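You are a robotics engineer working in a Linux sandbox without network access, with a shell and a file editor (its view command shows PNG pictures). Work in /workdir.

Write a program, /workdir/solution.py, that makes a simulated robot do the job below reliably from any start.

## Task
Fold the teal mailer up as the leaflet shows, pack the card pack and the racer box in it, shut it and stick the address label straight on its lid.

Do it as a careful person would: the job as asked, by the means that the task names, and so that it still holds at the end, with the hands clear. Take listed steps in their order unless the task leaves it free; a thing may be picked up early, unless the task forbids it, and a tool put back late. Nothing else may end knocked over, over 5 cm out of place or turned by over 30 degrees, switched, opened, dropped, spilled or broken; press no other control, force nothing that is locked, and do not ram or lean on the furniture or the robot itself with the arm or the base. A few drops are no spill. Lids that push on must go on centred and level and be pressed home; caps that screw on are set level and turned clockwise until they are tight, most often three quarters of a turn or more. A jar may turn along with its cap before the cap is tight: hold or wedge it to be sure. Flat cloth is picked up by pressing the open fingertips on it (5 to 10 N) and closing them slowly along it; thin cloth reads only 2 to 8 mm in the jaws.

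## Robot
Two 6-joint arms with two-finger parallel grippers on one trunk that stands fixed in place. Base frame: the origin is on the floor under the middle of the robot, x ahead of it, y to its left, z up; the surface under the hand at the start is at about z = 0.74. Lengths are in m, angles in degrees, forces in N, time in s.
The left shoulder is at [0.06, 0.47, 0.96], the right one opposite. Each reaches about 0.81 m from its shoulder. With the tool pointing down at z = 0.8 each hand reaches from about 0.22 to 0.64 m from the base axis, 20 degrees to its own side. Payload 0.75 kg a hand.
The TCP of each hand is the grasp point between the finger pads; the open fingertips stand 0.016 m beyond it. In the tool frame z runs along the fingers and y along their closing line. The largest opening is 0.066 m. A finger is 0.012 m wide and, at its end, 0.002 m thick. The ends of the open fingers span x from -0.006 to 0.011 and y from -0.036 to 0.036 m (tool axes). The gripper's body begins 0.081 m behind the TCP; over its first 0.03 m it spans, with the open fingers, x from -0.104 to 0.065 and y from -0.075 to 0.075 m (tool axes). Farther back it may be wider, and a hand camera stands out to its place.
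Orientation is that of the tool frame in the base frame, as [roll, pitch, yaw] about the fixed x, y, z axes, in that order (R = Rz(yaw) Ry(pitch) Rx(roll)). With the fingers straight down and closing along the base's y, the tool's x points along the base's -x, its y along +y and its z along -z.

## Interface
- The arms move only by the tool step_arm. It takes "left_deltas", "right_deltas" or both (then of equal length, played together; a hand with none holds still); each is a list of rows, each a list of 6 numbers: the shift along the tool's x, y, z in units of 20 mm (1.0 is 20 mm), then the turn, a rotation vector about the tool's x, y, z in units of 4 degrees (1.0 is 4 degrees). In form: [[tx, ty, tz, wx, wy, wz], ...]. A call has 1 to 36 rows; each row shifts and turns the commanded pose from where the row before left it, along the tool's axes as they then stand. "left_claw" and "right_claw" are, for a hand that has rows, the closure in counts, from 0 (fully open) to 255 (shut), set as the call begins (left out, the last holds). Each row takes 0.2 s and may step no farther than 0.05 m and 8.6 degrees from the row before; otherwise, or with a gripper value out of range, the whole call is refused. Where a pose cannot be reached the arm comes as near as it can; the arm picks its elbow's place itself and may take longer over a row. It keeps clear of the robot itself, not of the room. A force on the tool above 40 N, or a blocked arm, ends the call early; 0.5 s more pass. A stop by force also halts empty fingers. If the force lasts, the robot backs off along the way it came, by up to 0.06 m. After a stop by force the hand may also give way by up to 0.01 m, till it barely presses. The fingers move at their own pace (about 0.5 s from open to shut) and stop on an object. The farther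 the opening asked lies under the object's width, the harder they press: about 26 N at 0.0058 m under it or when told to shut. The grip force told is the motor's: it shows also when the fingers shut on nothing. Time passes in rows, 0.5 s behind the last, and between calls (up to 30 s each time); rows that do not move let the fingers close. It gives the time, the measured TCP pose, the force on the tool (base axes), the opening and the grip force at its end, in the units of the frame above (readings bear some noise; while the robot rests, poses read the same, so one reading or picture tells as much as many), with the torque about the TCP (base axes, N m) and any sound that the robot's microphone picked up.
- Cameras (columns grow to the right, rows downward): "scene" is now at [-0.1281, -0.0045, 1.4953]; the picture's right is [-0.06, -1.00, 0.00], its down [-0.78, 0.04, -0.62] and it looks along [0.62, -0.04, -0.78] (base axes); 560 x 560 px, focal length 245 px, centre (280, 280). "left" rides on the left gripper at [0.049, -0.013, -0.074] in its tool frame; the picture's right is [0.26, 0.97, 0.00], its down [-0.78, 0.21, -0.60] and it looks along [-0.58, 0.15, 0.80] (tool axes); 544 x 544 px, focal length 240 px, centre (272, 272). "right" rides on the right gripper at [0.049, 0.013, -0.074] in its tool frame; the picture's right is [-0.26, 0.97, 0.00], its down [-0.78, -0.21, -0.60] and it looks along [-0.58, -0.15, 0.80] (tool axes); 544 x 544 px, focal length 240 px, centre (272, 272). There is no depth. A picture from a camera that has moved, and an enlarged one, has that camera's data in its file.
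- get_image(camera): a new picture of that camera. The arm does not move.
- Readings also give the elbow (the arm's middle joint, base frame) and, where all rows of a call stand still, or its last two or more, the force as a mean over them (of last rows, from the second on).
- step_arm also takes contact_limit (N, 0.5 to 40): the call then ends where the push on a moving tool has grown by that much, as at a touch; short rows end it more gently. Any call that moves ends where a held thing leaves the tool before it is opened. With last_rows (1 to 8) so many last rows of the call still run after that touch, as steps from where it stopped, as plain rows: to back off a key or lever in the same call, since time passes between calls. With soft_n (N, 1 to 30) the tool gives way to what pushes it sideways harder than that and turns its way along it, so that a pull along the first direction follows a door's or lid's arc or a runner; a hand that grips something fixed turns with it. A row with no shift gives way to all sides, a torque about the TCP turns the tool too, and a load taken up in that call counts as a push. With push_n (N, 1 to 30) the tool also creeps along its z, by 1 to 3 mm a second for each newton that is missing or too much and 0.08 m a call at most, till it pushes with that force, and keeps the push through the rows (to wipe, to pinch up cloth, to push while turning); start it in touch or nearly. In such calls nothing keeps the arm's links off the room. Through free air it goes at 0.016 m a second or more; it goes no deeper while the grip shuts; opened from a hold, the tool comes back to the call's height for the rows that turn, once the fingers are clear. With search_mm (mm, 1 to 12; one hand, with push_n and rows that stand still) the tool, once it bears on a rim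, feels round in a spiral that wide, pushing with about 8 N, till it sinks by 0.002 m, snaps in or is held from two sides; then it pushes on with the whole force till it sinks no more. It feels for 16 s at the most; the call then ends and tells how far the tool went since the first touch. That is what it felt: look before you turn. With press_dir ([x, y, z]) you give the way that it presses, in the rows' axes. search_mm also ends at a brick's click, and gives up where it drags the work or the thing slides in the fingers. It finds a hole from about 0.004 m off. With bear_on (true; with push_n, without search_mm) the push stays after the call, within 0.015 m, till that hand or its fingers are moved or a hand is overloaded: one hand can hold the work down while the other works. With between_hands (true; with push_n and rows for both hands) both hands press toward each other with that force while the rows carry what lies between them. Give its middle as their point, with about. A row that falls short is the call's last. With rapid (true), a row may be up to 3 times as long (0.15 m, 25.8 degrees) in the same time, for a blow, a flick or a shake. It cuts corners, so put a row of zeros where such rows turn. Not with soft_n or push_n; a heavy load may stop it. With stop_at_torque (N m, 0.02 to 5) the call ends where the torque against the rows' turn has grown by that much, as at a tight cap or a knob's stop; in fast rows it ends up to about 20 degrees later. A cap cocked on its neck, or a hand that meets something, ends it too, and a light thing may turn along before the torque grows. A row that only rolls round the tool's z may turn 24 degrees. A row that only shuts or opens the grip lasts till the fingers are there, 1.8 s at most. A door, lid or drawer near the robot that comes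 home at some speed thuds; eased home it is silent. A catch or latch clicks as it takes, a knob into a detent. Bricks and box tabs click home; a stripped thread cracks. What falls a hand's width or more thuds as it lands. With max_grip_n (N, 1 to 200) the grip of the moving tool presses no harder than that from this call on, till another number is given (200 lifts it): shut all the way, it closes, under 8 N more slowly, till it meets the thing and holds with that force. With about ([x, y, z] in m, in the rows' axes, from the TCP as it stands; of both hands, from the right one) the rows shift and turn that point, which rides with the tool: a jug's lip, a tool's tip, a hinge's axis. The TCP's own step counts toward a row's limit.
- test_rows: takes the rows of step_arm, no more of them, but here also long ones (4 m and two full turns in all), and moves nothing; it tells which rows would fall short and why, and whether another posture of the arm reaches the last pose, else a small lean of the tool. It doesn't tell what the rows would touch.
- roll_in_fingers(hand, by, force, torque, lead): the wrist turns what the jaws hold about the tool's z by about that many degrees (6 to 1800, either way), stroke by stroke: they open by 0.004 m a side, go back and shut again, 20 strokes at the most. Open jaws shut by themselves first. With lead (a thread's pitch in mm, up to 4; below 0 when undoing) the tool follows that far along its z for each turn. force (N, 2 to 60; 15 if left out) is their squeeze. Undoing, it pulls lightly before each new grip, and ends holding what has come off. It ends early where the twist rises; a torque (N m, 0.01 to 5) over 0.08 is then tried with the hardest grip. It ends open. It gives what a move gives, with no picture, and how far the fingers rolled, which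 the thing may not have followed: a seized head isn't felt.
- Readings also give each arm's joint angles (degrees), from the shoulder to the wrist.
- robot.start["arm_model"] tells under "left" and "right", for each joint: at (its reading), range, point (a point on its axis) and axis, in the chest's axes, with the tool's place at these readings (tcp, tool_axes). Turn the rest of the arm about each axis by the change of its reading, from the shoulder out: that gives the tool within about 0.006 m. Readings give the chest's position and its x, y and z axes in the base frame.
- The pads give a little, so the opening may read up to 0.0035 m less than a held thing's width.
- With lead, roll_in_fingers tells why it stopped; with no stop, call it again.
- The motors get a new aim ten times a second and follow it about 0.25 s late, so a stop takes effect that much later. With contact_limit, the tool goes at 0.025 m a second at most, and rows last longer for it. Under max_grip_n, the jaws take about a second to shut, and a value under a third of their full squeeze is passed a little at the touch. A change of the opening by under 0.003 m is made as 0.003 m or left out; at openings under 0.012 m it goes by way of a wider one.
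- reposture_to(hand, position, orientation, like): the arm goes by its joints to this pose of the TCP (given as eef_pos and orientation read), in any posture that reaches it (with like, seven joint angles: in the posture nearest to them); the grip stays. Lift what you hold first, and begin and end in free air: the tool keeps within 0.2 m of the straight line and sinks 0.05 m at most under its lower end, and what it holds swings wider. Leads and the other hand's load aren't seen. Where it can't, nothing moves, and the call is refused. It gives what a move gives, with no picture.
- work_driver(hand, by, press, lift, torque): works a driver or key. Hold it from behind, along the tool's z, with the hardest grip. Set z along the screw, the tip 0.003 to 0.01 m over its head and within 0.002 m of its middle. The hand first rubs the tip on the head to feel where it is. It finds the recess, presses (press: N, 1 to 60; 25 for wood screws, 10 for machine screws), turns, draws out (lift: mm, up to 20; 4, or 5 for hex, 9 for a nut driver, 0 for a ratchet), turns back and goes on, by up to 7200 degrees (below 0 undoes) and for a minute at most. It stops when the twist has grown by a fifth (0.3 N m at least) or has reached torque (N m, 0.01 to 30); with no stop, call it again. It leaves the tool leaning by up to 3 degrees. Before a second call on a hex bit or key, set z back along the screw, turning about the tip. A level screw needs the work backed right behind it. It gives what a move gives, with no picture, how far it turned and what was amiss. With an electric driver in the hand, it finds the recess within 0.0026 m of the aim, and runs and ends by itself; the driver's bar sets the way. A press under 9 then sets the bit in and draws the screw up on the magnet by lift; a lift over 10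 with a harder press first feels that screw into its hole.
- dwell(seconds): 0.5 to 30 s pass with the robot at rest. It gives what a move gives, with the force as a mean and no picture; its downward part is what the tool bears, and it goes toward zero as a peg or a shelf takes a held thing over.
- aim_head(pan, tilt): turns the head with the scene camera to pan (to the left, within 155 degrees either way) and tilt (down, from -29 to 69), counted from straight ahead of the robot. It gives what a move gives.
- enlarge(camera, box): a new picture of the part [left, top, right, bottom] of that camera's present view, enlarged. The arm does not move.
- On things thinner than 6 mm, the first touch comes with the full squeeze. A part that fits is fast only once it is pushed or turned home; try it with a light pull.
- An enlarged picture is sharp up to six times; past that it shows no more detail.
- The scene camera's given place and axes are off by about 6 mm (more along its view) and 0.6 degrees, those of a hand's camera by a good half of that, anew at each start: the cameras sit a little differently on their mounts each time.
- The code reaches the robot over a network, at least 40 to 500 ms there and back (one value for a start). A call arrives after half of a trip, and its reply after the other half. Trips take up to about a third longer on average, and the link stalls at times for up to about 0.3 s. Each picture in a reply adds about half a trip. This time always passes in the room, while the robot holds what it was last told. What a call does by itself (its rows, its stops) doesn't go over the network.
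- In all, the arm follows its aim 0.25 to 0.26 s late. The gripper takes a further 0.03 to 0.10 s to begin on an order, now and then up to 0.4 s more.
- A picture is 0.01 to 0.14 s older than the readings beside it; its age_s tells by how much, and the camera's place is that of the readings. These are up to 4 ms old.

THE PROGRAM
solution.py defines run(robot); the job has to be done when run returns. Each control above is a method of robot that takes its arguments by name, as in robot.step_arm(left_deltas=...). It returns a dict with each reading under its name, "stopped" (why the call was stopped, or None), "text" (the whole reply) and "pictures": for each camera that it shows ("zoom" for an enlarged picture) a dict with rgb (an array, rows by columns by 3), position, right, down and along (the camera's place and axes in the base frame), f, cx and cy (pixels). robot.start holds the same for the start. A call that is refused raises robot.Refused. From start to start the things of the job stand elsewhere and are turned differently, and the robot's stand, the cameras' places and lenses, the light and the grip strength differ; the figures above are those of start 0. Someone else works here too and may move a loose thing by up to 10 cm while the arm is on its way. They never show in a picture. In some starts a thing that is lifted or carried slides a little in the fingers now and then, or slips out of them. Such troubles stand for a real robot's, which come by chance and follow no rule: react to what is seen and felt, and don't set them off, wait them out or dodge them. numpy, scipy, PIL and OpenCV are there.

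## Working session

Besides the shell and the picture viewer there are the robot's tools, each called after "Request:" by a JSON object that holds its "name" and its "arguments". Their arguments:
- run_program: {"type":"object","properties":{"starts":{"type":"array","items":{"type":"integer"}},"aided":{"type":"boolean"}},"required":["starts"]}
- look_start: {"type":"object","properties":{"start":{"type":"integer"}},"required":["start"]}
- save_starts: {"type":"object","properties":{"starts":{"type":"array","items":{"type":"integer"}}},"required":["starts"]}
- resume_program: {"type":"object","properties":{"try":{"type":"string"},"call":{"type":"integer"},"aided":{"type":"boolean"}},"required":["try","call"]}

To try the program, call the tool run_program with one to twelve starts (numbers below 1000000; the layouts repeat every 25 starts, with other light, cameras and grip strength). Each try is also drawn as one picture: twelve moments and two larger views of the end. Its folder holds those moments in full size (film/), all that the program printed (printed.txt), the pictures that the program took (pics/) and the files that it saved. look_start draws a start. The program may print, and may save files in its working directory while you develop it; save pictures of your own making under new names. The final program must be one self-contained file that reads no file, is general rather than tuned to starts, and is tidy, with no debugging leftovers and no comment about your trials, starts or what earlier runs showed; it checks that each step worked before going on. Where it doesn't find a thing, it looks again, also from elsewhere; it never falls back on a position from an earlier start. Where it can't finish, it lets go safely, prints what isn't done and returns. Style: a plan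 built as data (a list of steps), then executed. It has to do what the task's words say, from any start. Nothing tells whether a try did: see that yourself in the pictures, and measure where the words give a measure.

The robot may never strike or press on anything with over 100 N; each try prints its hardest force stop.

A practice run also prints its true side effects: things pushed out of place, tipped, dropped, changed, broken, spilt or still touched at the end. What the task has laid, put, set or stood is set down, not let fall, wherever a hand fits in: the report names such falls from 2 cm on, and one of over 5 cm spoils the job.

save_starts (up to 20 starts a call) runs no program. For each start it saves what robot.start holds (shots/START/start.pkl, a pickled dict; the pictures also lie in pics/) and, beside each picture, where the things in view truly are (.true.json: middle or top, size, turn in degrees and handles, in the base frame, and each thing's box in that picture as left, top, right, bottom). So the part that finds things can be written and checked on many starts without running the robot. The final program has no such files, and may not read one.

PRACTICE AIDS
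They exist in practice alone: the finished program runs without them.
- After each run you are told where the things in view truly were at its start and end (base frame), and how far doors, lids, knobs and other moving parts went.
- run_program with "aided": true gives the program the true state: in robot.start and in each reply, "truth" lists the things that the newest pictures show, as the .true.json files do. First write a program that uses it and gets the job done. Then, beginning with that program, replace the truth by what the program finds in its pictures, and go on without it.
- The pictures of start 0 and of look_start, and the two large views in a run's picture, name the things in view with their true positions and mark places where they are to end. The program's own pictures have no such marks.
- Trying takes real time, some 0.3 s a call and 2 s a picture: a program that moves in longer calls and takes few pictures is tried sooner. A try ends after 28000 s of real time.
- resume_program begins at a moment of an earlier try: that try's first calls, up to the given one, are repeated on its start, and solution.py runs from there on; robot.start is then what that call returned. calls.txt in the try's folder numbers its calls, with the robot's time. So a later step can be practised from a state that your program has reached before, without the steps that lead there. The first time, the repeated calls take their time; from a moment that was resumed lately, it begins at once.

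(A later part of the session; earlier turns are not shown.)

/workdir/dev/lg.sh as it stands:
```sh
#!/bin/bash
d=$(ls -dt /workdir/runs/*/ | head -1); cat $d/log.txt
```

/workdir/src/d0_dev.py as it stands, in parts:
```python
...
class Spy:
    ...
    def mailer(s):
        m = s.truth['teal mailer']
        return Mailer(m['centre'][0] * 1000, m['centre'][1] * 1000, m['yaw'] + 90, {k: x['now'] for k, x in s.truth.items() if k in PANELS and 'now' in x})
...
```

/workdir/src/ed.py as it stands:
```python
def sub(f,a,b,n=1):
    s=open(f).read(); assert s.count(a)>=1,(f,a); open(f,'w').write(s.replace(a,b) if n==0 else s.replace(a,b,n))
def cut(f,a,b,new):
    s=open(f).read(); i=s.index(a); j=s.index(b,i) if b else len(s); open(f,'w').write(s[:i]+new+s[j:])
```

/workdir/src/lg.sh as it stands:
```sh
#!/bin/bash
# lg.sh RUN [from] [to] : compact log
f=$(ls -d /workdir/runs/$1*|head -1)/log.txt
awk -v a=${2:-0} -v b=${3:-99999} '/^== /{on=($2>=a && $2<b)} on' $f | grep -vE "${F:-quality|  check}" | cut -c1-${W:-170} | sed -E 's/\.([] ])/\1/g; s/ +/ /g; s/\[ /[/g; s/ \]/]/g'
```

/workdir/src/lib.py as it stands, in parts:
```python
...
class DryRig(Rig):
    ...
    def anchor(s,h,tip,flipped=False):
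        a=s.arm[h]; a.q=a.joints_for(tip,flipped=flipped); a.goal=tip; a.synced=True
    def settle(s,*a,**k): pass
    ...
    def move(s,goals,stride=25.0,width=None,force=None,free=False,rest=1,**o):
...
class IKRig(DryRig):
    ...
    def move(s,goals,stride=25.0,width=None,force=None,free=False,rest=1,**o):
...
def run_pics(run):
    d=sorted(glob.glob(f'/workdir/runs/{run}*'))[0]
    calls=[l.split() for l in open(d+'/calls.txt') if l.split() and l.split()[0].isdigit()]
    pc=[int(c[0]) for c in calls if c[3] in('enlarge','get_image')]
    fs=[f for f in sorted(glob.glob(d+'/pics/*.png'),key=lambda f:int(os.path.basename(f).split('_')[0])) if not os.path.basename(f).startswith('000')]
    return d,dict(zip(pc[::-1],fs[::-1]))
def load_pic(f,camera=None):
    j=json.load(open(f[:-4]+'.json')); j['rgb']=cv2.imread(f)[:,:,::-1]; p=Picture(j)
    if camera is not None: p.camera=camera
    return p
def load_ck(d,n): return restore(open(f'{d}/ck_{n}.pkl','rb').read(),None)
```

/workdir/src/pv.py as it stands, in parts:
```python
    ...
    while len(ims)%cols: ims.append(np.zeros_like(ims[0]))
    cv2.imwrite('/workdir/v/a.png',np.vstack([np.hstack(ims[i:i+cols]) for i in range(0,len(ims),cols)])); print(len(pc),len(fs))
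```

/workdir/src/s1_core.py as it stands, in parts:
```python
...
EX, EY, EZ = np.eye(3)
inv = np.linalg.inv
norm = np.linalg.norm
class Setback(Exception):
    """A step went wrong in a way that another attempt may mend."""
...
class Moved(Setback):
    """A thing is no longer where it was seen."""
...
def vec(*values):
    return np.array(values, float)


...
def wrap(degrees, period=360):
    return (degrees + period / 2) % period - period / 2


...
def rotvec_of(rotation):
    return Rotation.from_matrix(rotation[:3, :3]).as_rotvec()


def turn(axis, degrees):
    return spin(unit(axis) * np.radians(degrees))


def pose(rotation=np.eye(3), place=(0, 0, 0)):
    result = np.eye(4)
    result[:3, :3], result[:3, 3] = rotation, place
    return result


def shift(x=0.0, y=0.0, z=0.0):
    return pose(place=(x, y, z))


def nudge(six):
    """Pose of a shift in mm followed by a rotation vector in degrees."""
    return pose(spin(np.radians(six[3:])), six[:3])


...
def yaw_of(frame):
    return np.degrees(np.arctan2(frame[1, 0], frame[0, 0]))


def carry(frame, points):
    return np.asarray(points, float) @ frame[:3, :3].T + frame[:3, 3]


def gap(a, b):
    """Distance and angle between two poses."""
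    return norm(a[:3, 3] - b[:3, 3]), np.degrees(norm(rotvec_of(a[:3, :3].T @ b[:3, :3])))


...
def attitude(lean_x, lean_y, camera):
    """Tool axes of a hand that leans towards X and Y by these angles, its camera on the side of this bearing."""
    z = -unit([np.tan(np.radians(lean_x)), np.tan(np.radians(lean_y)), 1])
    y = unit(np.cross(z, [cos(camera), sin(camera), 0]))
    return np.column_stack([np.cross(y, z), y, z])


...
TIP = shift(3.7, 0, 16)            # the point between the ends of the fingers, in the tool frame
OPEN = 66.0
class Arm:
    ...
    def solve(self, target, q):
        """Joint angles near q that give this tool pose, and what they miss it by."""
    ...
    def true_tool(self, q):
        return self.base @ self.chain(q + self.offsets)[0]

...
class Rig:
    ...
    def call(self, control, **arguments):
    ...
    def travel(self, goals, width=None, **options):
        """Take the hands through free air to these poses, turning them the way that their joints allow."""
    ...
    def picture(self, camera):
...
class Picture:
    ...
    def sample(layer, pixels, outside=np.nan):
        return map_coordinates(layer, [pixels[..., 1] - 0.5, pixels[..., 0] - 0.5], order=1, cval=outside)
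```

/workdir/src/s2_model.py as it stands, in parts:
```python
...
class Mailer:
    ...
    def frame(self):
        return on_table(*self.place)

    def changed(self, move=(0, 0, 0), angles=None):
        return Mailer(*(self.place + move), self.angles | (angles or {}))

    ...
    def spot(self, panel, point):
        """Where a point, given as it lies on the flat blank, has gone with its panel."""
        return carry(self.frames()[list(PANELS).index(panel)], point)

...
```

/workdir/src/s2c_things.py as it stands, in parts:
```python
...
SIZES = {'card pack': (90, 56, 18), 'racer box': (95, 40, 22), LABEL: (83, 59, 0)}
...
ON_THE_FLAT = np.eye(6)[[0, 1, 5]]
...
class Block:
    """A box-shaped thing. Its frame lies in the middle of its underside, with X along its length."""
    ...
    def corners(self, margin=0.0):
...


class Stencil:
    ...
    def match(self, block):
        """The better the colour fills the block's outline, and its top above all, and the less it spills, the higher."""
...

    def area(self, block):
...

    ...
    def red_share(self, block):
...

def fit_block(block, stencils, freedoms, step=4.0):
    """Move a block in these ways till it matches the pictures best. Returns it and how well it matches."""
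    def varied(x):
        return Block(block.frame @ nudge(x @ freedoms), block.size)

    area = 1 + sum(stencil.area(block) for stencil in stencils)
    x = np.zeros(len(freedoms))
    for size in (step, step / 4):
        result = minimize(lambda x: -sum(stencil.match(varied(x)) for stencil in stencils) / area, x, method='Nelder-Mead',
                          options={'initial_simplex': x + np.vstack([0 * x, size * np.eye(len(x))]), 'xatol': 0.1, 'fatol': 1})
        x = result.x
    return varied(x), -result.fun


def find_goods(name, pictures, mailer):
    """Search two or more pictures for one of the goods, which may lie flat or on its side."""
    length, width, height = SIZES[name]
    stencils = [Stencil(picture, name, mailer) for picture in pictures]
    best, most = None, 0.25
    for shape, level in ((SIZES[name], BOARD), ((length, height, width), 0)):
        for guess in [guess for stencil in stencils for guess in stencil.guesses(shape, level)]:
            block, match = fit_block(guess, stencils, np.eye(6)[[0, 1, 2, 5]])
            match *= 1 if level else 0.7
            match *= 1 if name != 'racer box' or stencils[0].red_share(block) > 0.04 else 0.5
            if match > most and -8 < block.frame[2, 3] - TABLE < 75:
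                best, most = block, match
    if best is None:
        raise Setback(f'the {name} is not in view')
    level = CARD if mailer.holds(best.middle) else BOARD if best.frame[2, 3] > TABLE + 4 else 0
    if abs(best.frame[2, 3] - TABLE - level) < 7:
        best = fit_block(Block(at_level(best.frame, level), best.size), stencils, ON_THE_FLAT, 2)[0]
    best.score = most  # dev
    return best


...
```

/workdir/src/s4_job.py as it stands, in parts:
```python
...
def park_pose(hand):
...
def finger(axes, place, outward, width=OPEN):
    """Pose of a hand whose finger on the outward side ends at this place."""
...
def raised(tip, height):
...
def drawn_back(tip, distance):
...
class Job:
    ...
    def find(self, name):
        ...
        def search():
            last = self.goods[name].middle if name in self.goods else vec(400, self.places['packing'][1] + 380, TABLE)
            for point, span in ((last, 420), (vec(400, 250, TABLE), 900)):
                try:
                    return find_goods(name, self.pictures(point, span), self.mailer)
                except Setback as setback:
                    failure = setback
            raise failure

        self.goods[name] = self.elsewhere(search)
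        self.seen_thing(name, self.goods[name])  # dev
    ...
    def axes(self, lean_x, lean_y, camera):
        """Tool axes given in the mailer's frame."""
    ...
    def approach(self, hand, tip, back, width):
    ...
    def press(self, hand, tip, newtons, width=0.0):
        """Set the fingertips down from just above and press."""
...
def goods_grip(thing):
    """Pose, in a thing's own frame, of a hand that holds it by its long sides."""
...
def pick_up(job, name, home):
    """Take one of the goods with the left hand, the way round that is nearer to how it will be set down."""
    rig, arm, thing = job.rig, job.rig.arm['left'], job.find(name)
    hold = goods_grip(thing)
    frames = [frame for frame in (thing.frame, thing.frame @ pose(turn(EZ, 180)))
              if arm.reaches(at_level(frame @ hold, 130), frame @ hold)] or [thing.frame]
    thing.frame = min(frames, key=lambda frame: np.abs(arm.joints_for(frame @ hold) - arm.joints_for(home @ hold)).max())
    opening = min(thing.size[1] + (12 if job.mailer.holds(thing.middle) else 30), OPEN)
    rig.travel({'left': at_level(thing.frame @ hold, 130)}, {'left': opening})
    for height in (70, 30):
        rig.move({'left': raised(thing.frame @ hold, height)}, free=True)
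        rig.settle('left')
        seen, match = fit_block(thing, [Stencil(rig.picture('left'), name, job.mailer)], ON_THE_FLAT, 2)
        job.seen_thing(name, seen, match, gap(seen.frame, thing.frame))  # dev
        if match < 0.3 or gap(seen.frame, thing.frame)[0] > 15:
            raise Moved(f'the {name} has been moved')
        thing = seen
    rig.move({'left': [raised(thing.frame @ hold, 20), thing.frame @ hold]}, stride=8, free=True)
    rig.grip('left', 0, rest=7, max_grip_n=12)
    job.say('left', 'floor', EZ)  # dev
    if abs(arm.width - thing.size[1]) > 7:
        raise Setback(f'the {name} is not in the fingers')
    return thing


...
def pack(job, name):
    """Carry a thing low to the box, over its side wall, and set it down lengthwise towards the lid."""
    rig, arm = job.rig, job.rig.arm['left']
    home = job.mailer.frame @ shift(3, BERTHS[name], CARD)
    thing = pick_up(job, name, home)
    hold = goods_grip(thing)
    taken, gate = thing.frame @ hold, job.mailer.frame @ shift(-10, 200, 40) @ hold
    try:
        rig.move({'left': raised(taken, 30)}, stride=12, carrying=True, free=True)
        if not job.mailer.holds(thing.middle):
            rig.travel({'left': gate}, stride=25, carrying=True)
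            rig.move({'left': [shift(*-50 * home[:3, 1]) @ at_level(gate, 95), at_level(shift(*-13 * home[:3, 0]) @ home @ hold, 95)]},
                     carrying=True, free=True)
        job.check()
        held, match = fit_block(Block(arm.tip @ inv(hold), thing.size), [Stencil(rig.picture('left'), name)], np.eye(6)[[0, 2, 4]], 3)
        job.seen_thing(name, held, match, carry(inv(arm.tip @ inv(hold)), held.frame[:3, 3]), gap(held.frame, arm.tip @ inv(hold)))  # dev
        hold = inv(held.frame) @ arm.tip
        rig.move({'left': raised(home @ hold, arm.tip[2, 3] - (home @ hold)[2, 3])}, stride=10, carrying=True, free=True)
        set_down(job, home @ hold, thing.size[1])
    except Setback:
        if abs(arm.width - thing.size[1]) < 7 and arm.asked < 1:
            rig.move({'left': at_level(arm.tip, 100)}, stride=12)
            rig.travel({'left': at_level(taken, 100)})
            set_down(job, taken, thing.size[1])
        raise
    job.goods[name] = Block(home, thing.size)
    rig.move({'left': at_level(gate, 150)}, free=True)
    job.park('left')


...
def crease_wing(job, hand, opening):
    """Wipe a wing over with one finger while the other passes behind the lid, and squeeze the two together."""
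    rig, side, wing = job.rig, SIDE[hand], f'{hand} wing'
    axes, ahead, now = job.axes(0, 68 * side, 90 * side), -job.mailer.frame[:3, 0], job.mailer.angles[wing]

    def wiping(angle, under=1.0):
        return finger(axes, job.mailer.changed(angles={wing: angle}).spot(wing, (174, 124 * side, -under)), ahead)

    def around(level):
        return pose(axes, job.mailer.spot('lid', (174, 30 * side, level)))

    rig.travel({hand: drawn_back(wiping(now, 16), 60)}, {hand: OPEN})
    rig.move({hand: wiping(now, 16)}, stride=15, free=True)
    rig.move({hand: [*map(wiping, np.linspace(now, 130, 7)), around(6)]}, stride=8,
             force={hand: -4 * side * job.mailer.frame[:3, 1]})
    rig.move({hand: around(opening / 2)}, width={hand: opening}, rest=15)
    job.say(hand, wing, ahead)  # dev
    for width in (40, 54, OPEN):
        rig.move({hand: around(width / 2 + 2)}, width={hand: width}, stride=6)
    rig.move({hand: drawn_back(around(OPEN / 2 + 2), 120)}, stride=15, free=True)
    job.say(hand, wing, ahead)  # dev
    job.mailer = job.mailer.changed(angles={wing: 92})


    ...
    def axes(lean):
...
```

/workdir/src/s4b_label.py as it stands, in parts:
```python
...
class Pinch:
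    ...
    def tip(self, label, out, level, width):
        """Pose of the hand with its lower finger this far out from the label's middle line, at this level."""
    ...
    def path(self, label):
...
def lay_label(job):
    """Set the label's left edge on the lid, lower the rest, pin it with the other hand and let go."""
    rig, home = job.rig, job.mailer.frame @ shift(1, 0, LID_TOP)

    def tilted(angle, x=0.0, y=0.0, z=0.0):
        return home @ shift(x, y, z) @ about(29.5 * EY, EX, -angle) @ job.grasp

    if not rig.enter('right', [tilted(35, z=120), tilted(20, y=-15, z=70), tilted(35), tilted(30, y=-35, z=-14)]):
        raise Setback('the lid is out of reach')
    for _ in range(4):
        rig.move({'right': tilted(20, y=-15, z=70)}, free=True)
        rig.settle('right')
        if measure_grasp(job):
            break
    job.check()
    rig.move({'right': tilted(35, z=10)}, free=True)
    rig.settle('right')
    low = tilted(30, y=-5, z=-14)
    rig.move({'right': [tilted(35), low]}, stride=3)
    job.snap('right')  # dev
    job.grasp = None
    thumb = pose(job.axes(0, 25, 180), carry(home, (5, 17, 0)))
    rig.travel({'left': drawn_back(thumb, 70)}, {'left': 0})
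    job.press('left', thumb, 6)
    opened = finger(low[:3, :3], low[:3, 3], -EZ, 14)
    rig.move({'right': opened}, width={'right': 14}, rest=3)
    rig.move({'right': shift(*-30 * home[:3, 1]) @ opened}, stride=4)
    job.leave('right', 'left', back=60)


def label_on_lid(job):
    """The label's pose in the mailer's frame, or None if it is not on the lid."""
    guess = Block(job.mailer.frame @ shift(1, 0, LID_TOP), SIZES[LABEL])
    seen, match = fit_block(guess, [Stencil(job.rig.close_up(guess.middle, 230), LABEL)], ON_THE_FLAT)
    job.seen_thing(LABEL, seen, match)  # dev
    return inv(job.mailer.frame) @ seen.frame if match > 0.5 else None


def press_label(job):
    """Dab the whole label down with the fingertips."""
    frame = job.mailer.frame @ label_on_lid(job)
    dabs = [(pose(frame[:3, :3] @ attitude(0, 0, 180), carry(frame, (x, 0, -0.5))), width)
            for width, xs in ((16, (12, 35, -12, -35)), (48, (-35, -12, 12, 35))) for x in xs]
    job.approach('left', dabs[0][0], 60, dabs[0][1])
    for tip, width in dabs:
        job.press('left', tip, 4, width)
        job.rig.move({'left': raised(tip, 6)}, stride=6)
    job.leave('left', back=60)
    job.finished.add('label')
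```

```bash
cd /workdir/src; cat > mp.py <<'EOF'
import sys; from lib import *
# mp.py cols size run:call[:x,y,r] ...
cols,size=int(sys.argv[1]),int(sys.argv[2]); ims=[]
for a in sys.argv[3:]:
    r,c,*crop=a.split(':'); d,m=run_pics(r if '_' in r else r); n=min(m,key=lambda k:abs(k-int(c))); im=cv2.imread(m[n])
    if crop: h=len(im); x,y,q=[int(float(v)*h) for v in crop[0].split(',')]; im=im[max(0,y-q):y+q,max(0,x-q):x+q]
    im=cv2.resize(im,(size,size),interpolation=cv2.INTER_AREA if size<im.shape[0] else cv2.INTER_CUBIC)
    cv2.putText(im,f"{r.split('start')[-1]} {n} "+os.path.basename(m[n])[:-4].split('_')[1],(3,14),0,0.5,(0,255,255),1); ims.append(im)
while len(ims)%cols: ims.append(np.zeros_like(ims[0]))
cv2.imwrite('/workdir/v/a.png',np.vstack([np.hstack(ims[i:i+cols]) for i in range(0,len(ims),cols)]))
EOF
sed -i "s#glob.glob(f'/workdir/runs/{run}\*')#glob.glob(f'/workdir/runs/'+run.replace('_start','_').replace('_','_start')+'*')#" lib.py; grep -n "def run_pics" -A1 lib.py; for s in 26 31 44; do echo $(grep -cE "enlarge|get_image" ../runs/084_start$s/calls.txt) $(ls ../runs/084_start$s/pics/*.png | wc -l); done; python3 mp.py 4 330 084_26:625 084_26:626 084_26:634 084_26:638 084_31:600 084_31:607 084_31:611 084_31:678 084_44:641 084_44:642 084_44:702 084_44:707
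```

```text
144:def run_pics(run):
145-    d=sorted(glob.glob(f'/workdir/runs/'+run.replace('_start','_').replace('_','_start')+'*'))[0]
242 245
280 283
310 313
```

View /workdir/v/a.png

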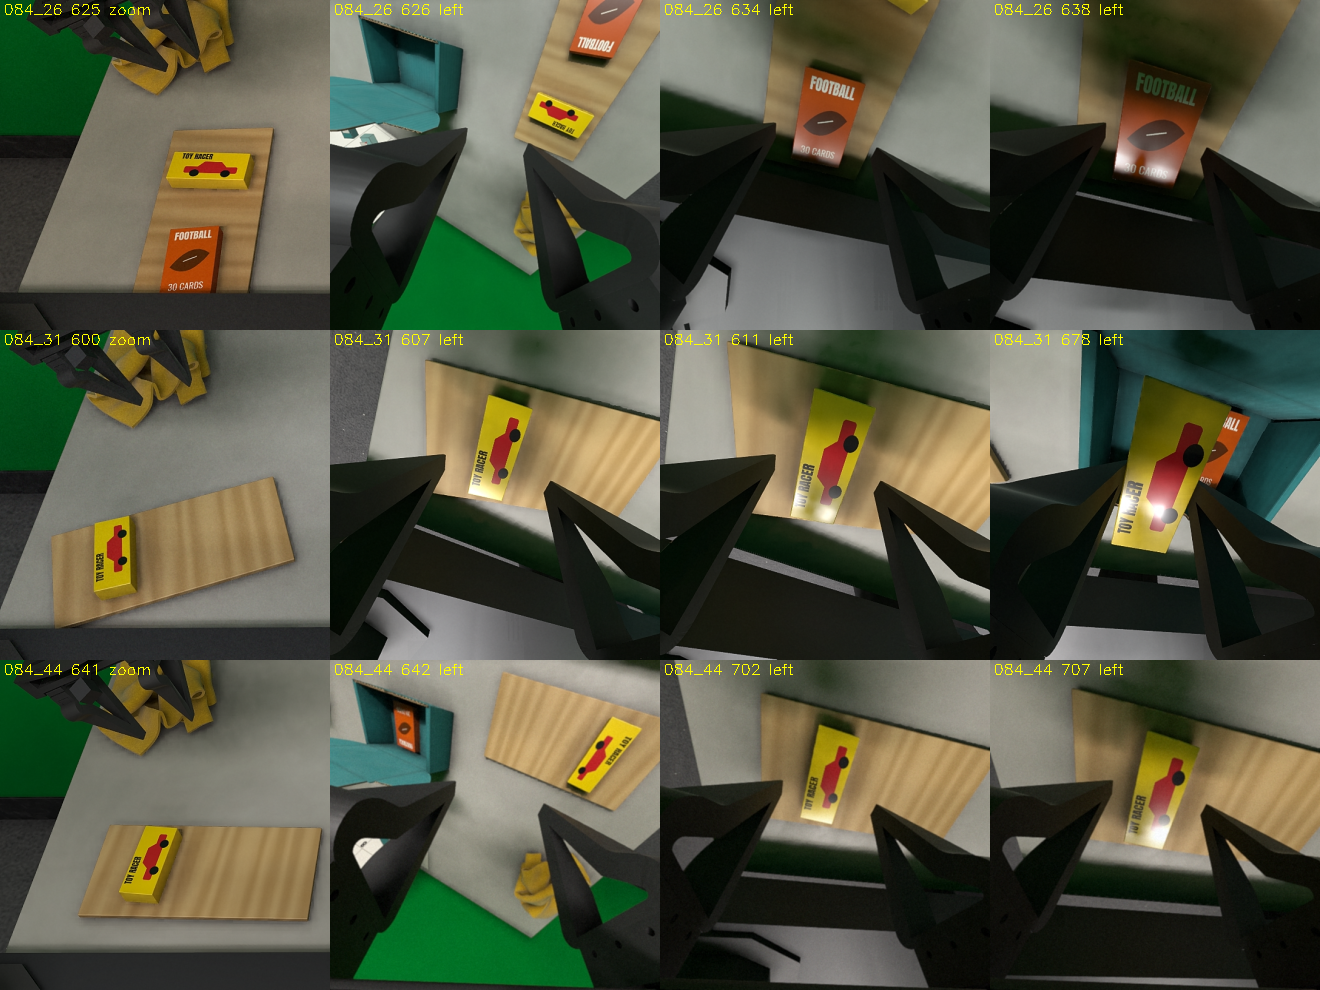

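```bash
cd /workdir/src; cat > wing.sh <<'EOF'
for s in "$@"; do echo "-- $s"; F="quality|  check|jump" ./lg.sh $s | awk '/^== /{on=/wing/} on' | sed -E 's/ (lfe|rfe|lbe|rbe|lwt|rwt|liw|riw|low|row|fw|tf)=[-0-9\/?]+//g; s/t[0-9]+ r[0-9]+ fold the //; s/ of the lid//' | cut -c1-110; done
EOF
bash wing.sh 084_start33 084_start37;  bash wing.sh 084_start35 084_start47 | grep -v "^look" | awk '/^--|^==/ || /w (2[0-9]|3[0-3]|3[7-9]|4[0-9]|5[0-9])\./'
```

```text
-- 084_start33
== 681 left wing #0.0
 say 691 lw=86 at [394 22 -2] tip [178 123.1 3.6] F [-5 11 2] w 1.9
 say 695 lw=40 bw=91 at [392 23 -1] tip [235.1 162.7 -12.3] F [8 -6 -3] w 35.7
 say 700 lw=125 l=-5 bw=90 at [391 27 -4] tip [175.4 151.2 32.9] F [11 -15 -2] w 41.8
 say 705 lw=70 bw=90 at [388 29 -2] tip [219.2 159.6 -23.7] F [9 -4 -6] w 66.0
look 714 [393 22 -0] [1 -1 1] lw=69
== 714 left wing #1.0
 say 727 lw=128 l=-4 bw=90 at [391 27 -4] tip [175.8 152.4 29.2] F [11 -16 -3] w 41.2
 say 732 lw=72 bw=90 l=2 at [388 28 -2] tip [220.4 158.2 -29.6] F [8 -3 -6] w 66.0
look 741 [393 23 -1] [2 -1 -0] lw=72
== 741 left wing #2.0
 say 754 lw=154 l=2 bw=91 at [390 27 -2] tip [176.5 147.8 6.8] F [9 -9 -2] w 26.0
 say 759 lw=89 bw=91 l=2 at [390 27 -1] tip [220.1 143.5 -52] F [8 -4 -6] w 66.0
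look 768 [392 25 -1] [2 -2 -0] lw=89
== 768 right wing #0.0
 say 779 rw=86 lw=89 l=2 at [392 28 0] tip [178.3 -122.7 1.7] F [-4 -9 3] w 1.9
 say 783 lw=89 rw=40 bw=91 at [389 28 -1] tip [234.5 -166.6 -15.5] F [7 6 -4] w 35.7
 say 788 rw=122 l=-5 lw=89 at [388 24 1] tip [175 -145.9 31] F [11 14 -2] w 44.3
 say 793 rw=68 lw=89 bw=90 l=2 at [384 23 0] tip [218.4 -160.6 -28.2] F [9 4 -8] w 66.0
look 802 [390 23 -1] [1 -2 1] lw=89 rw=68
== 802 right wing #1.0
 say 815 rw=122 l=-5 lw=88 at [385 21 2] tip [174.8 -147.3 31.7] F [10 14 -2] w 44.0
 say 820 rw=69 lw=88 bw=90 at [381 19 0] tip [217.9 -160.7 -27.8] F [8 4 -6] w 65.4
look 829 [390 23 -1] [2 -1 -0] lw=89 rw=69
== 829 right wing #2.0
 say 842 rw=118 l=-5 lw=88 at [386 19 1] tip [173.5 -147.6 36.4] F [10 13 -2] w 45.3
 say 847 rw=70 lw=88 bw=90 at [381 17 0] tip [218.7 -158.1 -26.9] F [8 4 -6] w 65.4
look 856 [388 22 -1] [1 -2 0] lw=89 rw=70
== 856 right wing #3.0
 say 869 rw=119 l=-6 lw=88 at [385 18 1] tip [174.6 -148.5 36.6] F [9 14 -3] w 45.0
 say 874 rw=71 lw=88 bw=90 at [382 17 0] tip [220.8 -157.3 -29.6] F [8 4 -7] w 66.0
look 883 [387 21 -1] [1 -2 0] lw=89 rw=71
GAVE UP could not fold the right wing
-- 084_start37
== 718 left wing #0.0
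 say 729 lw=86 l=-9 at [394 18 -1] tip [179.1 124.3 -0.5] F [-7 11 0] w 1.9
 say 733 lw=41 rw=-3 bw=90 l=-10 at [393 18 0] tip [235.7 166.7 18.9] F [8 -7 -1] w 35.9
 say 738 lw=109 l=-9 bw=89 at [393 19 -1] tip [166.8 143.1 43.1] F [10 -12 -5] w 50.0
 say 743 lw=63 rw=-3 bw=90 l=-9 at [388 22 1] tip [216.3 164.7 -22.8] F [9 -3 -6] w 65.9
look 752 [393 22 1] [3 1 0] l=-9 lw=63
== 752 left wing #1.0
 say 765 lw=117 l=-10 bw=89 at [389 21 1] tip [165.6 146.7 35.6] F [10 -13 -6] w 48.5
 say 770 lw=66 rw=-3 bw=90 l=-9 at [385 24 2] tip [215.5 163.2 -27.1] F [10 -4 -6] w 65.9
look 779 [391 25 2] [3 1 -0] l=-8 lw=65
== 779 left wing #2.0
 say 792 lw=112 l=-9 bw=89 at [386 24 1] tip [165.4 144.7 40] F [9 -12 -5] w 48.8
 say 797 lw=67 rw=-3 bw=90 l=-9 at [382 26 1] tip [214.1 167.6 -24.6] F [9 -4 -6] w 65.9
look 806 [388 26 2] [3 1 0] l=-9 lw=66
== 806 left wing #3.0
 say 819 lw=119 l=-9 bw=89 at [381 26 1] tip [166.4 147.9 34.8] F [9 -13 -5] w 46.6
 say 824 lw=69 rw=-3 bw=90 l=-9 at [378 27 2] tip [215.6 164.2 -30.2] F [9 -4 -6] w 65.9
look 833 [386 30 3] [3 2 0] l=-9 lw=68
GAVE UP could not fold the left wing
-- 084_start35
== 672 left wing #0.0
 say 696 lw=156 bw=90 at [390 23 1] tip [173.5 150.5 -0.6] F [-1 -3 5] w 25.0
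== 713 right wing #0.0
 say 735 rw=156 l=2 lw=89 at [394 19 0] tip [177 -150.6 -0.1] F [11 12 -7] w 25.0
-- 084_start47
== 754 left wing #0.0
 say 776 lw=154 bw=90 at [386 15 1] tip [175.9 143.5 7.1] F [7 -10 -1] w 25.8
== 790 right wing #0.0
 say 812 rw=122 l=-5 lw=87 at [386 12 4] tip [176.2 -145.9 32.5] F [9 14 -8] w 44.5
== 826 right wing #1.0
 say 838 rw=123 l=-5 lw=87 at [383 8 4] tip [174.2 -148.3 35.5] F [10 14 -2] w 43.0
== 852 right wing #2.0
 say 865 rw=122 l=-6 lw=87 at [381 5 4] tip [173.7 -149.3 38.4] F [11 16 -3] w 43.5
== 879 right wing #3.0
 say 891 rw=154 l=2 lw=87 at [382 8 2] tip [173 -148.1 9.8] F [10 10 -1] w 26.0
```

```bash
cd /workdir/src; python3 mp.py 3 420 084_33:788:0.6,0.35,0.3 084_33:754:0.4,0.35,0.3 084_37:765:0.4,0.35,0.3; F="quality|check|jump" ./lg.sh 084_start37 693 718 | cut -c1-150; grep -E "^look|^==" ../runs/084_start37/log.txt | grep -B1 -m2 " l=-" | cut -c1-150
```

```text
== 693 t1155 r1351 fold the tuck flap #0.0
 say 706 rfe=90 rwt=81 riw=99 row=90 rbe=90 tf=112 l=-8 fw=90 lwt=93 rw=-3 at [390 19 0] tip [262.9 59.8 1.5] F [-6 3 7] w 1.9
look 718 [396 22 1] [4 2 -0] l=-10 tf=60 low=89 row=89 rwt=90/81 riw=90/98
== 247 t416 r440 slide the mailer into place for the front wall #1.0
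look 262 [381. -51. -19.] [ 3.  2. -0.] bw=81 l=-13 lbe=5? rbe=-25
== 262 t437 r459 slide the mailer into place for the front wall #2.0
look 277 [412. -85. -16.] [3. 2. 0.] bw=80 l=-12 lbe=5 rbe=-26
```

View /workdir/v/a.png

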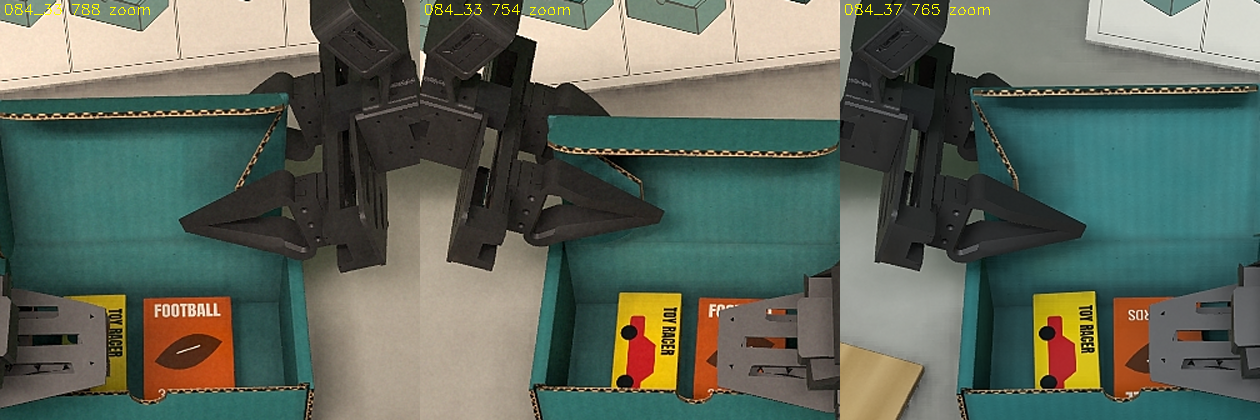

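```bash
cd /workdir/src; cat > /tmp/t.py <<'EOF'
import sys; sys.path.insert(0,'/workdir/src')
from lib import *
d,m=run_pics('084_47'); job=load_ck(d,1001); a=job.rig.arm['left']
print(np.degrees(a.limits).round().T, np.degrees(a.offsets).round(1))
def q(t): 
    q,miss=a.solve(inv(a.base)@t@inv(TIP),a.EASY); return np.degrees(q-a.offsets).round(), round(miss,1)
for p in ((436,7,808),(436,7,881),(463,32,885),(400,7,881),(360,7,881)):
    print(p,*[q(pose(attitude(*k),p)) for k in ((0,0,183),(0,15,90))])
EOF
python3 /tmp/t.py; F="quality|jump|check" ./lg.sh 084_start47 350 396 | cut -c1-150; F="quality|jump|check" ./lg.sh 084_start47 950 1001 | cut -c1-150;  F="quality|jump|check|snap" ./lg.sh 084_start44 939 963 | cut -c1-150; F="quality|jump|check|snap" ./lg.sh 084_start35 818 848 | cut -c1-150;
```

```text
[[-175. -104.    2. -175. -105. -175.]
 [ 175.   70.  178.  175.  126.  175.]] [ 0.   0.1  0.1 -2.9  1.4  0.3]
(436, 7, 808) (array([50., 63., 30.,  3., 85., 54.]), np.float64(0.0)) (array([ 47.,  49.,  58.,  15.,  60., -47.]), np.float64(0.0))
(436, 7, 881) (array([50., 58., 26.,  3., 94., 54.]), np.float64(4.2)) (array([ 47.,  45.,  52.,  14.,  70., -45.]), np.float64(0.0))
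(463, 32, 885) (array([ 47.,  73.,  -4.,   3., 109.,  50.]), np.float64(3.8)) (array([ 43.,  45.,  51.,  14.,  72., -48.]), np.float64(0.0))
(400, 7, 881) (array([53., 52., 38.,  3., 88., 57.]), np.float64(0.0)) (array([ 50.,  39.,  63.,  13.,  65., -43.]), np.float64(0.0))
(360, 7, 881) (array([56., 44., 52.,  3., 82., 60.]), np.float64(0.0)) (array([ 53.,  34.,  72.,  13.,  60., -40.]), np.float64(0.0))
== 350 t544 r591 fold the front wall #0.0
 say 355 lfe=56 lbe=6 bw=86 at [419 -41 -13] tip [-99 117.2 23.9] F [-4 5 5] w 43.7
thumb 7 [-3.66 3.18 -0.73]
 say 362 lfe=-42 fw=151 lbe=6 rfe=-39 bw=85 rbe=-25 at [434 -39 -13] tip [-101.2 -24 1] F [-6 -6 12] w 0.0
SETBACK reposture_to was refused: it found no way there; nothing moved
look 377 [440 -35 -3] [3 3 -0] fw=89 bw=86 lfe=6 lbe=5 liw=4/1 rfe=-20 rbe=-25
== 377 t605 r665 slide the mailer into place for the left side #0.0
look 396 [386 -48 -0] [4 2 -0] fw=89 bw=85 lfe=6 lbe=7? liw=5/1 rfe=-20 rbe=-25
== 950 t1582 r1984 take the label off its feeder #0.0
 thing 952 addre [377 -386 815] 22 err [1.2 -0.8 0] -0.9
NOTE 954 every row is in reach : 
pinch 0 False [132, 80, 103, 157, 115]
 thing 959 addre [376 -385 815] 22 err [0.3 0.3 0] -0.3 0.7 [1.38 0.61]
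 snap 961 [0.373, -0.387, 0.815] -68.0 0 [353 -394 810] [8 -2 -5]
 snap 966 [0.374, -0.383, 0.827] -70.0 0 [354 -407 822] [-2 2 16]
 snap 969 [0.369, -0.396, 0.914] -45.0 60 [351 -407 935] [0 0 -7]
== 970 t1606 r2010 lay the label on the lid #0.0
 thing 976 addre [391 -4 887] 3 err [-3 2 5.2] -3.9 0.8 [-6.19 1.26 0.02] [-6.21 4.74 5.38]
 thing 981 addre [398 -5 887] -1 err [-2.4 1.3 3.5] -1.1 0.82 [1.2 -0.24 -0] [-5.52 0.2 -0.13]
 snap 987 [0.399, 0.007, 0.814] -89.0 14 [371 -5 815] [1 2 5]
look 1000 [397 8 -1] [4 3 0] l=91 low=88 lw=87 row=89 rw=88
 thing 1001 addre [402 6 808] 2 err [-0 -0.1 0.5] -0.3 0.98
== 939 t1642 r2008 lay the label on the lid #0.0
 thing 943 addre [386 4 888] -1 err [-3.6 2.9 4.9] -3.0 0.76 [-4.95 -0.25 0] [-6.07 4.8 3.2]
 thing 945 addre [393 4 887] -2 err [-3.4 2.4 3.2] -0.2 0.83 [0.79 0.07 -0.01] [-6.09 0.24 0.12]
look 962 [391 17 -1] [2 -3 -0] l=91 low=88 lw=88 row=90 rw=87
 thing 963 addre [394 16 808] 2 err [0.1 0.9 0.5] 0.1 0.98
== 818 t1676 r1991 lay the label on the lid #0.0
 thing 822 addre [389 5 888] 2 err [-2.2 0.2 2.1] -2.5 0.78 [-4.6 -0.49 -0.01] [4.91 5.58 4.69]
 thing 827 addre [393 5 888] 0 err [-2.3 0.5 0.9] -0.3 0.87 [0.6 -0.27 0] [4.33 -0.12 0.65]
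look 847 [392 17 -0] [-6 -0 1] l=91 low=88 lwt=90/84 liw=90/96 lw=88 row=90 rw=89
 thing 848 addre [393 16 808] 2 err [-2 0.6 1.5] -0.2 0.96
```

```bash
cd /workdir/src; cat > /tmp/e.py <<'EOF'
from ed import *
f='s2c_things.py'
sub(f,"def find_goods(",'''def fit_edges(block, picture, freedoms, reaches):
    """Move a block this far in these ways till its edges lie where a picture's colour changes, in shade and glare too.

    Returns the block and how much of its outline is seen.
    """
    layers = np.log(cv2.GaussianBlur(picture.rgb, (0, 0), 1.2) + 12).transpose(2, 0, 1)

    def varied(x):
        return Block(block.frame @ nudge(x @ freedoms), block.size)

    def contrast(x):
        pixels = picture.pixels(varied(x).corners())
        rims = (pixels[[1, 3, 7, 5]], cv2.convexHull(np.float32(pixels))[:, 0])
        starts, sides = np.vstack(rims), np.vstack([np.roll(rim, -1, 0) - rim for rim in rims])
        lengths = norm(sides, axis=1)
        points = starts + sides * np.linspace(0.04, 0.96, 16)[:, None, None]
        line = points + sides[:, ::-1] * (1, -1) / lengths[:, None] * vec(-4.5, -1.5, 1.5, 4.5)[:, None, None, None]
        steps = np.diff([picture.sample(layer, line) for layer in layers], axis=1)
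        change = np.nan_to_num(norm(steps[:, 1], axis=0) - norm(steps[:, 0] + steps[:, 2], axis=0) / 2).clip(0)
        return np.average((change / (change + 0.08)).mean(0), weights=lengths ** 0.5)

    def cost(x):
        return 0.02 * norm(x / reaches) - contrast(x)

    grid = itertools.product(*(np.arange(-reach, reach + 0.1, 2) for reach in reaches))
    results = [minimize(cost, x, method='Nelder-Mead', options={'initial_simplex': x + np.eye(4)[:, 1:], 'xatol': 0.1})
               for x in sorted(map(np.array, grid), key=cost)[:4]]
    best = min(results, key=lambda result: result.fun).x
    return varied(best), contrast(best)


def find_goods(''')
EOF
PYTHONPATH=. python3 /tmp/e.py; cat >> lib.py <<'EOF'
def hand_pic(f,arm):
    p=load_pic(f); q=arm.solve(p.camera@inv(arm.told_mount),arm.EASY)[0]; p.q=q; p.camera=arm.true_tool(q)@arm.mount; p.tip=arm.true_tool(q)@TIP; return p
import re
def thing_lines(d):
    ck=None
    for l in open(d+'/log.txt'):
        if l.startswith('== '): ck=int(l.split()[1]); k=0
        m=re.match(r'  thing (\d+) (\w+) +\[(.*?)\] (-?\d+) err \[(.*?)\] (\S+)(.*)',l)
        if m: yield ck,int(m[1]),m[2],vec(*m[3].split()),float(m[4]),vec(*m[5].split()),float(m[6]),m[7].strip()
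EOF
cat > /tmp/t.py <<'EOF'
import sys; sys.path.insert(0,'/workdir/src')
from lib import *
rg=np.random.default_rng(0)
for s in (26,30,31,33,35,37,44,47):
    d,m=run_pics(f'084_{s}'); out=[]
    for ck,n,name,p,yaw,err,ey,rest in thing_lines(d):
        if name=='addre' or not rest or s==26 and ck>650: continue
        name={'card':'card pack','racer':'racer box'}[name]; job=load_ck(d,ck); a=job.rig.arm['left']; pic=hand_pic(m[n],a)
        if norm(err)>100 and s!=30: continue
        true=Block(pose(turn(EZ,yaw-ey),p-err),SIZES[name]); t0=time.time()
        if p[2]>800:
            g=Block(pic.tip@inv(goods_grip(true)),true.size); b,sc=fit_edges(g,pic,np.eye(6)[[0,2,4]],vec(20,6,8)); o=inv(g.frame)@b.frame
            out.append(f'H{name[0]} {sc:.2f} {(b.frame-true.frame)[:3,3].round().astype(int)} p{np.degrees(rotvec_of(o))[1]:.0f}')
        else:
            g=Block(true.frame@nudge(vec(*rg.uniform(-3,3,2),0,0,0,rg.uniform(-2,2))),true.size); b,sc=fit_edges(g,pic,ON_THE_FLAT,vec(8,8,4))
            away=fit_edges(Block(true.frame@shift(0,25),true.size),pic,ON_THE_FLAT,vec(8,8,4))[1]
            out.append(f'{name[0]} {sc:.2f}/{away:.2f} {(b.frame-true.frame)[:2,3].round().astype(int)} {wrap(yaw_of(b.frame)-yaw_of(true.frame)):.0f}')
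    print(s,' | '.join(out),round(time.time()-t0,1))
EOF
OMP_NUM_THREADS=1 python3 /tmp/t.py
```

```text
26 c 0.85/0.41 [2 2] -0 | c 0.79/0.37 [2 1] 1 | c 0.86/0.43 [2 1] 1 | c 0.80/0.43 [2 2] 0 0.3
30 c 0.83/0.42 [-2 -1] 0 | c 0.78/0.41 [-1  0] -0 | Hc 0.74 [ 3 -2  1] p4 | r 0.80/0.41 [-4 -2] 0 | r 0.73/0.31 [-3 -1] 0 | r 0.79/0.37 [-3  0] 0 | r 0.79/0.40 [-2 -1] 1 | Hr 0.86 [-1 -1 -1] p1 0.4
31 c 0.84/0.39 [-1  0] 0 | c 0.82/0.42 [-2  0] -0 | Hc 0.86 [0 0 0] p1 | r 0.82/0.39 [-3  0] 1 | r 0.74/0.36 [-2  0] 0 | r 0.82/0.39 [-2  0] -0 | r 0.75/0.36 [-2  0] -0 | r 0.82/0.40 [-3  0] 1 | r 0.75/0.34 [-3  0] 1 | Hr 0.73 [ 0 -1 -1] p-0 0.3
33 c 0.79/0.39 [-2 -2] 0 | c 0.70/0.40 [-2 -1] 0 | Hc 0.78 [-1 -1 -1] p1 | r 0.73/0.30 [-3  1] 1 | r 0.72/0.30 [-4  0] 1 | Hr 0.82 [-1 -1 -1] p1 0.4
35 c 0.74/0.37 [-2  1] 0 | c 0.69/0.45 [ 3 -3] -0 | Hc 0.83 [ 1  1 -1] p0 | r 0.83/0.34 [-3  0] -1 | r 0.81/0.34 [-3 -1] -1 | Hr 0.64 [ 0 -1 -1] p-1 0.4
37 c 0.82/0.44 [-1  0] 0 | c 0.78/0.40 [1 0] 1 | Hc 0.83 [-1  1 -1] p1 | r 0.84/0.33 [-2  0] 1 | r 0.83/0.33 [-1  0] 1 | Hr 0.55 [2 1 0] p7 0.3
44 c 0.79/0.41 [ 0 -1] -1 | c 0.78/0.41 [ 0 -1] -1 | Hc 0.78 [ 0  0 -1] p0 | r 0.84/0.34 [-1 -1] 1 | r 0.84/0.33 [ 0 -1] 0 | r 0.77/0.34 [ 0 -2] 0 | Hr 0.60 [-1  0  1] p1 0.4Traceback (most recent call last):
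  File "/tmp/t.py", line 8, in <module>
    name={'card':'card pack','racer':'racer box'}[name]; job=load_ck(d,ck); a=job.rig.arm['left']; pic=hand_pic(m[n],a)
                                                                                                                ~^^^
KeyError: 638
```

```bash
cd /workdir/src; cat > /tmp/e.py <<'EOF'
from ed import *
f='s2c_things.py'
sub(f,"    return varied(x), -result.fun\n","    return varied(x), -result.fun * area / (1 + sum(stencil.area(varied(x)) for stencil in stencils))\n")
sub(f,"""            match *= 1 if level else 0.7
            match *= 1 if name != 'racer box' or stencils[0].red_share(block) > 0.04 else 0.5
""","""            match *= 1 if level else 0.7
            match *= 1 if name != 'racer box' or stencils[0].red_share(block) > 0.04 else 0.3 if level else 0.5
""")
f='s4_job.py'
cut(f,"    for height in (70, 30):","    rig.move({'left': [raised(thing.frame @ hold, 20)","""    rig.move({'left': raised(thing.frame @ hold, 45)}, free=True)
    rig.settle('left')
    thing, seen = fit_edges(thing, rig.picture('left'), ON_THE_FLAT, vec(8, 8, 4))
    job.seen_thing(name, thing, seen)  # dev
    if seen < 0.55:
        raise Moved(f'the {name} has been moved')
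""")
cut(f,"        held, match = fit_block(Block(arm.tip","        rig.move({'left': raised(home @ hold, arm.tip","""        held, seen = fit_edges(Block(arm.tip @ inv(hold), thing.size), rig.picture('left'), np.eye(6)[[0, 2, 4]], vec(20, 6, 8))
        job.seen_thing(name, held, seen, carry(inv(arm.tip @ inv(hold)), held.frame[:3, 3]), gap(held.frame, arm.tip @ inv(hold)))  # dev
        if seen > 0.5:
            hold = inv(held.frame) @ arm.tip
""")
cut(f,"    def wiping(angle, under=1.0):","    def around","""    def wiping(angle, under=1.0, width=OPEN):
        return finger(axes, job.mailer.changed(angles={wing: angle}).spot(wing, (174, 124 * side, -under)), ahead, width)

""")
sub(f,"job.mailer.spot('lid', (174, 30 * side, level))","job.mailer.spot('lid', (174, 22 * side, level))")
cut(f,"    rig.move({hand: [*map(wiping, np.linspace(now, 130, 7)), around(6)]}","    job.say(hand, wing, ahead)","""    inward = {hand: -4 * side * job.mailer.frame[:3, 1]}
    rig.move({hand: list(map(wiping, np.linspace(now, 125, 7)))}, stride=8, force=inward)
    rig.move({hand: wiping(142, 1, 34)}, width={hand: 34}, force=inward, rest=2)
    job.say(hand, wing, ahead)  # dev
    rig.move({hand: around(opening / 2)}, width={hand: opening}, stride=6, force=inward, rest=15)
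""")
sub(f,"""                except Setback as setback:
                    print(setback)
""","""                except Setback as setback:
                    print(setback)
            else:
                self.rig.anchor(hand, park_pose(hand))
""")
f='s4b_label.py'
sub(f,"""    return inv(job.mailer.frame) @ seen.frame if match > 0.5 else None""","""    return inv(job.mailer.frame) @ seen.frame if match > 0.6 and gap(seen.frame, guess.frame)[0] < 35 else None""")
sub(f,"tilted(30, y=-5, z=-14)","tilted(30, y=-3.5, z=-14)")
sub(f,"""    thumb = pose(job.axes(0, 25, 180), carry(home, (5, 17, 0)))
    rig.travel({'left': drawn_back(thumb, 70)}, {'left': 0})
    job.press('left', thumb, 6)""","""    thumb = pose(job.axes(0, 27, 90), carry(home, (0, 19, 1)))
    rig.travel({'left': drawn_back(thumb, 70)}, {'left': 50})
    job.press('left', thumb, 7, 50)""")
cut(f,"    frame = job.mailer.frame @ label_on_lid(job)","    job.approach('left', dabs","""    label = label_on_lid(job)
    if label is None:
        raise Setback('the label is not seen on the lid')
    frame = job.mailer.frame @ label
    dabs = [(pose(frame[:3, :3] @ attitude(0, 14, 90), carry(frame, (0, y, 0))), width)
            for width, ys in ((22, (22, 8, -8, -22)), (OPEN, (-22, -8, 8, 22))) for y in ys]
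""")
EOF
PYTHONPATH=. python3 /tmp/e.py; cat > /tmp/t.py <<'EOF'
import sys; sys.path.insert(0,'/workdir/src')
from lib import *
for s in (26,30,31,33,35,37,44):
    d,m=run_pics(f'084_{s}'); out=[]
    for ck,n,name,p,yaw,err,ey,rest in thing_lines(d):
        if name=='addre' or rest or s==26 and ck>650: continue
        name={'card':'card pack','racer':'racer box'}[name]; job=load_ck(d,ck); t0=time.time()
        pics=[load_pic(m[n-2],job.rig.view.camera),hand_pic(m[n-1],job.rig.arm['left']),hand_pic(m[n],job.rig.arm['right'])]
        try: b=find_goods(name,pics,job.mailer); out.append(f'{name[0]} {b.score:.2f} {(b.frame[:3,3]-(p-err)).round().astype(int)}')
        except Setback: out.append(name[0]+' none')
    print(s,' | '.join(out),round(time.time()-t0,1))
EOF
OMP_NUM_THREADS=1 python3 /tmp/t.py; cat dp.py | head -30
```

```text
26 c 0.61 [5 1 0] | c 0.56 [8 2 0] | c 0.58 [6 1 0] | c 0.56 [8 2 0] 1.4
30 c 0.87 [-1  0  0] | c 0.63 [ 0 -1  0] | r 0.83 [-6 -1  0] | r 0.91 [-3  0  0] | r 0.90 [-3  1  0] | r 0.59 [6 0 0] 4.4
31 c 0.93 [-2  1  0] | c 0.67 [1 0 0] | r 0.90 [-3  1  0] | r 0.92 [-4  0  0] | r 0.92 [-3  1  0] | r 0.90 [-2  0  0] | r 0.90 [-3  0  0] | r 0.99 [-1  0  0] | r 0.93 [-3  0  0] | r 0.52 [2 0 0] 3.2
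33 c 0.92 [-2 -1  0] | c 0.68 [2 0 0] | r 0.93 [-4  2  0] | r 0.54 [6 0 0] 3.7
35 c 0.87 [-1  1  0] | c 0.58 [2 0 0] | r 0.93 [-3  0  0] | r 0.53 [12  0  0] 3.2
37 c 0.88 [-1  0  0] | c 0.64 [3 0 0] | r 0.91 [-1  1  0] | r 0.54 [8 0 0] 4.1
44 c 0.92 [-1  0  0] | c 0.67 [1 1 0] | r 0.92 [-1  0  0] | r 0.93 [-1  0  0] | r 0.93 [-2  1  0] | r 0.94 [-1  0  0] | r 0.92 [-1  0  0] | r 0.94 [-1  1  0] | r 0.94 [-1  0  0] | r 0.57 [-1  0  0] 3.9
# dry run of the whole plan over layouts
exec(open("/workdir/src/lib.py").read())
import sys,io,contextlib
note=lambda *a:None
def go(s,thr=8):
    m=true_mailer(s); F,B,I=layout(s); T=true_things(things(s))
    j=Job.__new__(Job); j.mailer=m; j.rig=DryRig(j,thr); j.rig.clicks=0; j.goods={}; j.grasp=None; j.clicks=dict.fromkeys(HANDS,2); j.finished=set(); j.label=T[LABEL]
    for k in ('say','snap','check','seen_thing','glance'): setattr(j,k,lambda *a,**k:None)
    j.find=lambda n:T[n]; j.rig.picture=j.rig.close_up=lambda *a:None
    j.rig.extra={'feeder':F,'board':B,'card':I[0],'racer':I[1]}; j.rig.only=('feeder','board','card','racer','platform','r.','IK','jump')
    feeder,board=F[:,1].max(),B[:,1].min()
    src=open('s5_plan.py').read(); a=src.index('    flat = max('); exec('if 1:\n'+src[a:src.index("    note('survey'")],dict(globals(),job=j,feeder=feeder,board=board))
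    j.obstacles=[(outline_of(F),50),(outline_of(B),20)]
    j.rig.allows=lambda *a:True
    g=globals(); g['Stencil']=lambda *a,**k:None; g['fit_block']=lambda b,*a:(b,1); g['see_label']=lambda j:None
    out=[]; did=set()
    def ach(st):
        if id(st) in did or not st.name.startswith(('pack','lay','press','lock')) and st.done(j,0): return
        for n in st.needs: ach(n)
        if not st.name.startswith('slide'): did.add(id(st))
        only=j.rig.only
        if st.name.startswith('pack'):
            n=st.name[9:]; j.rig.extra.pop(n.split()[0]); j.rig.only=only+('-lw','-lid','-tf','-bw','-low'); j.rig.held=SIZES[n][1]
        j.rig.worst={}
        try:
            st.act(j,0); n=1
            while st.name.startswith('slide') and not st.done(j,n) and n<12: st.act(j,0); n+=1
            if n>1: out.append(f'{n}x')
        except Setback as e: out.append(f'{st.name[:22]}!{str(e)[4:]}'); [j.rig.anchor(h,park_pose(h)) for h in HANDS]
        j.rig.only=only; j.rig.held=None
```

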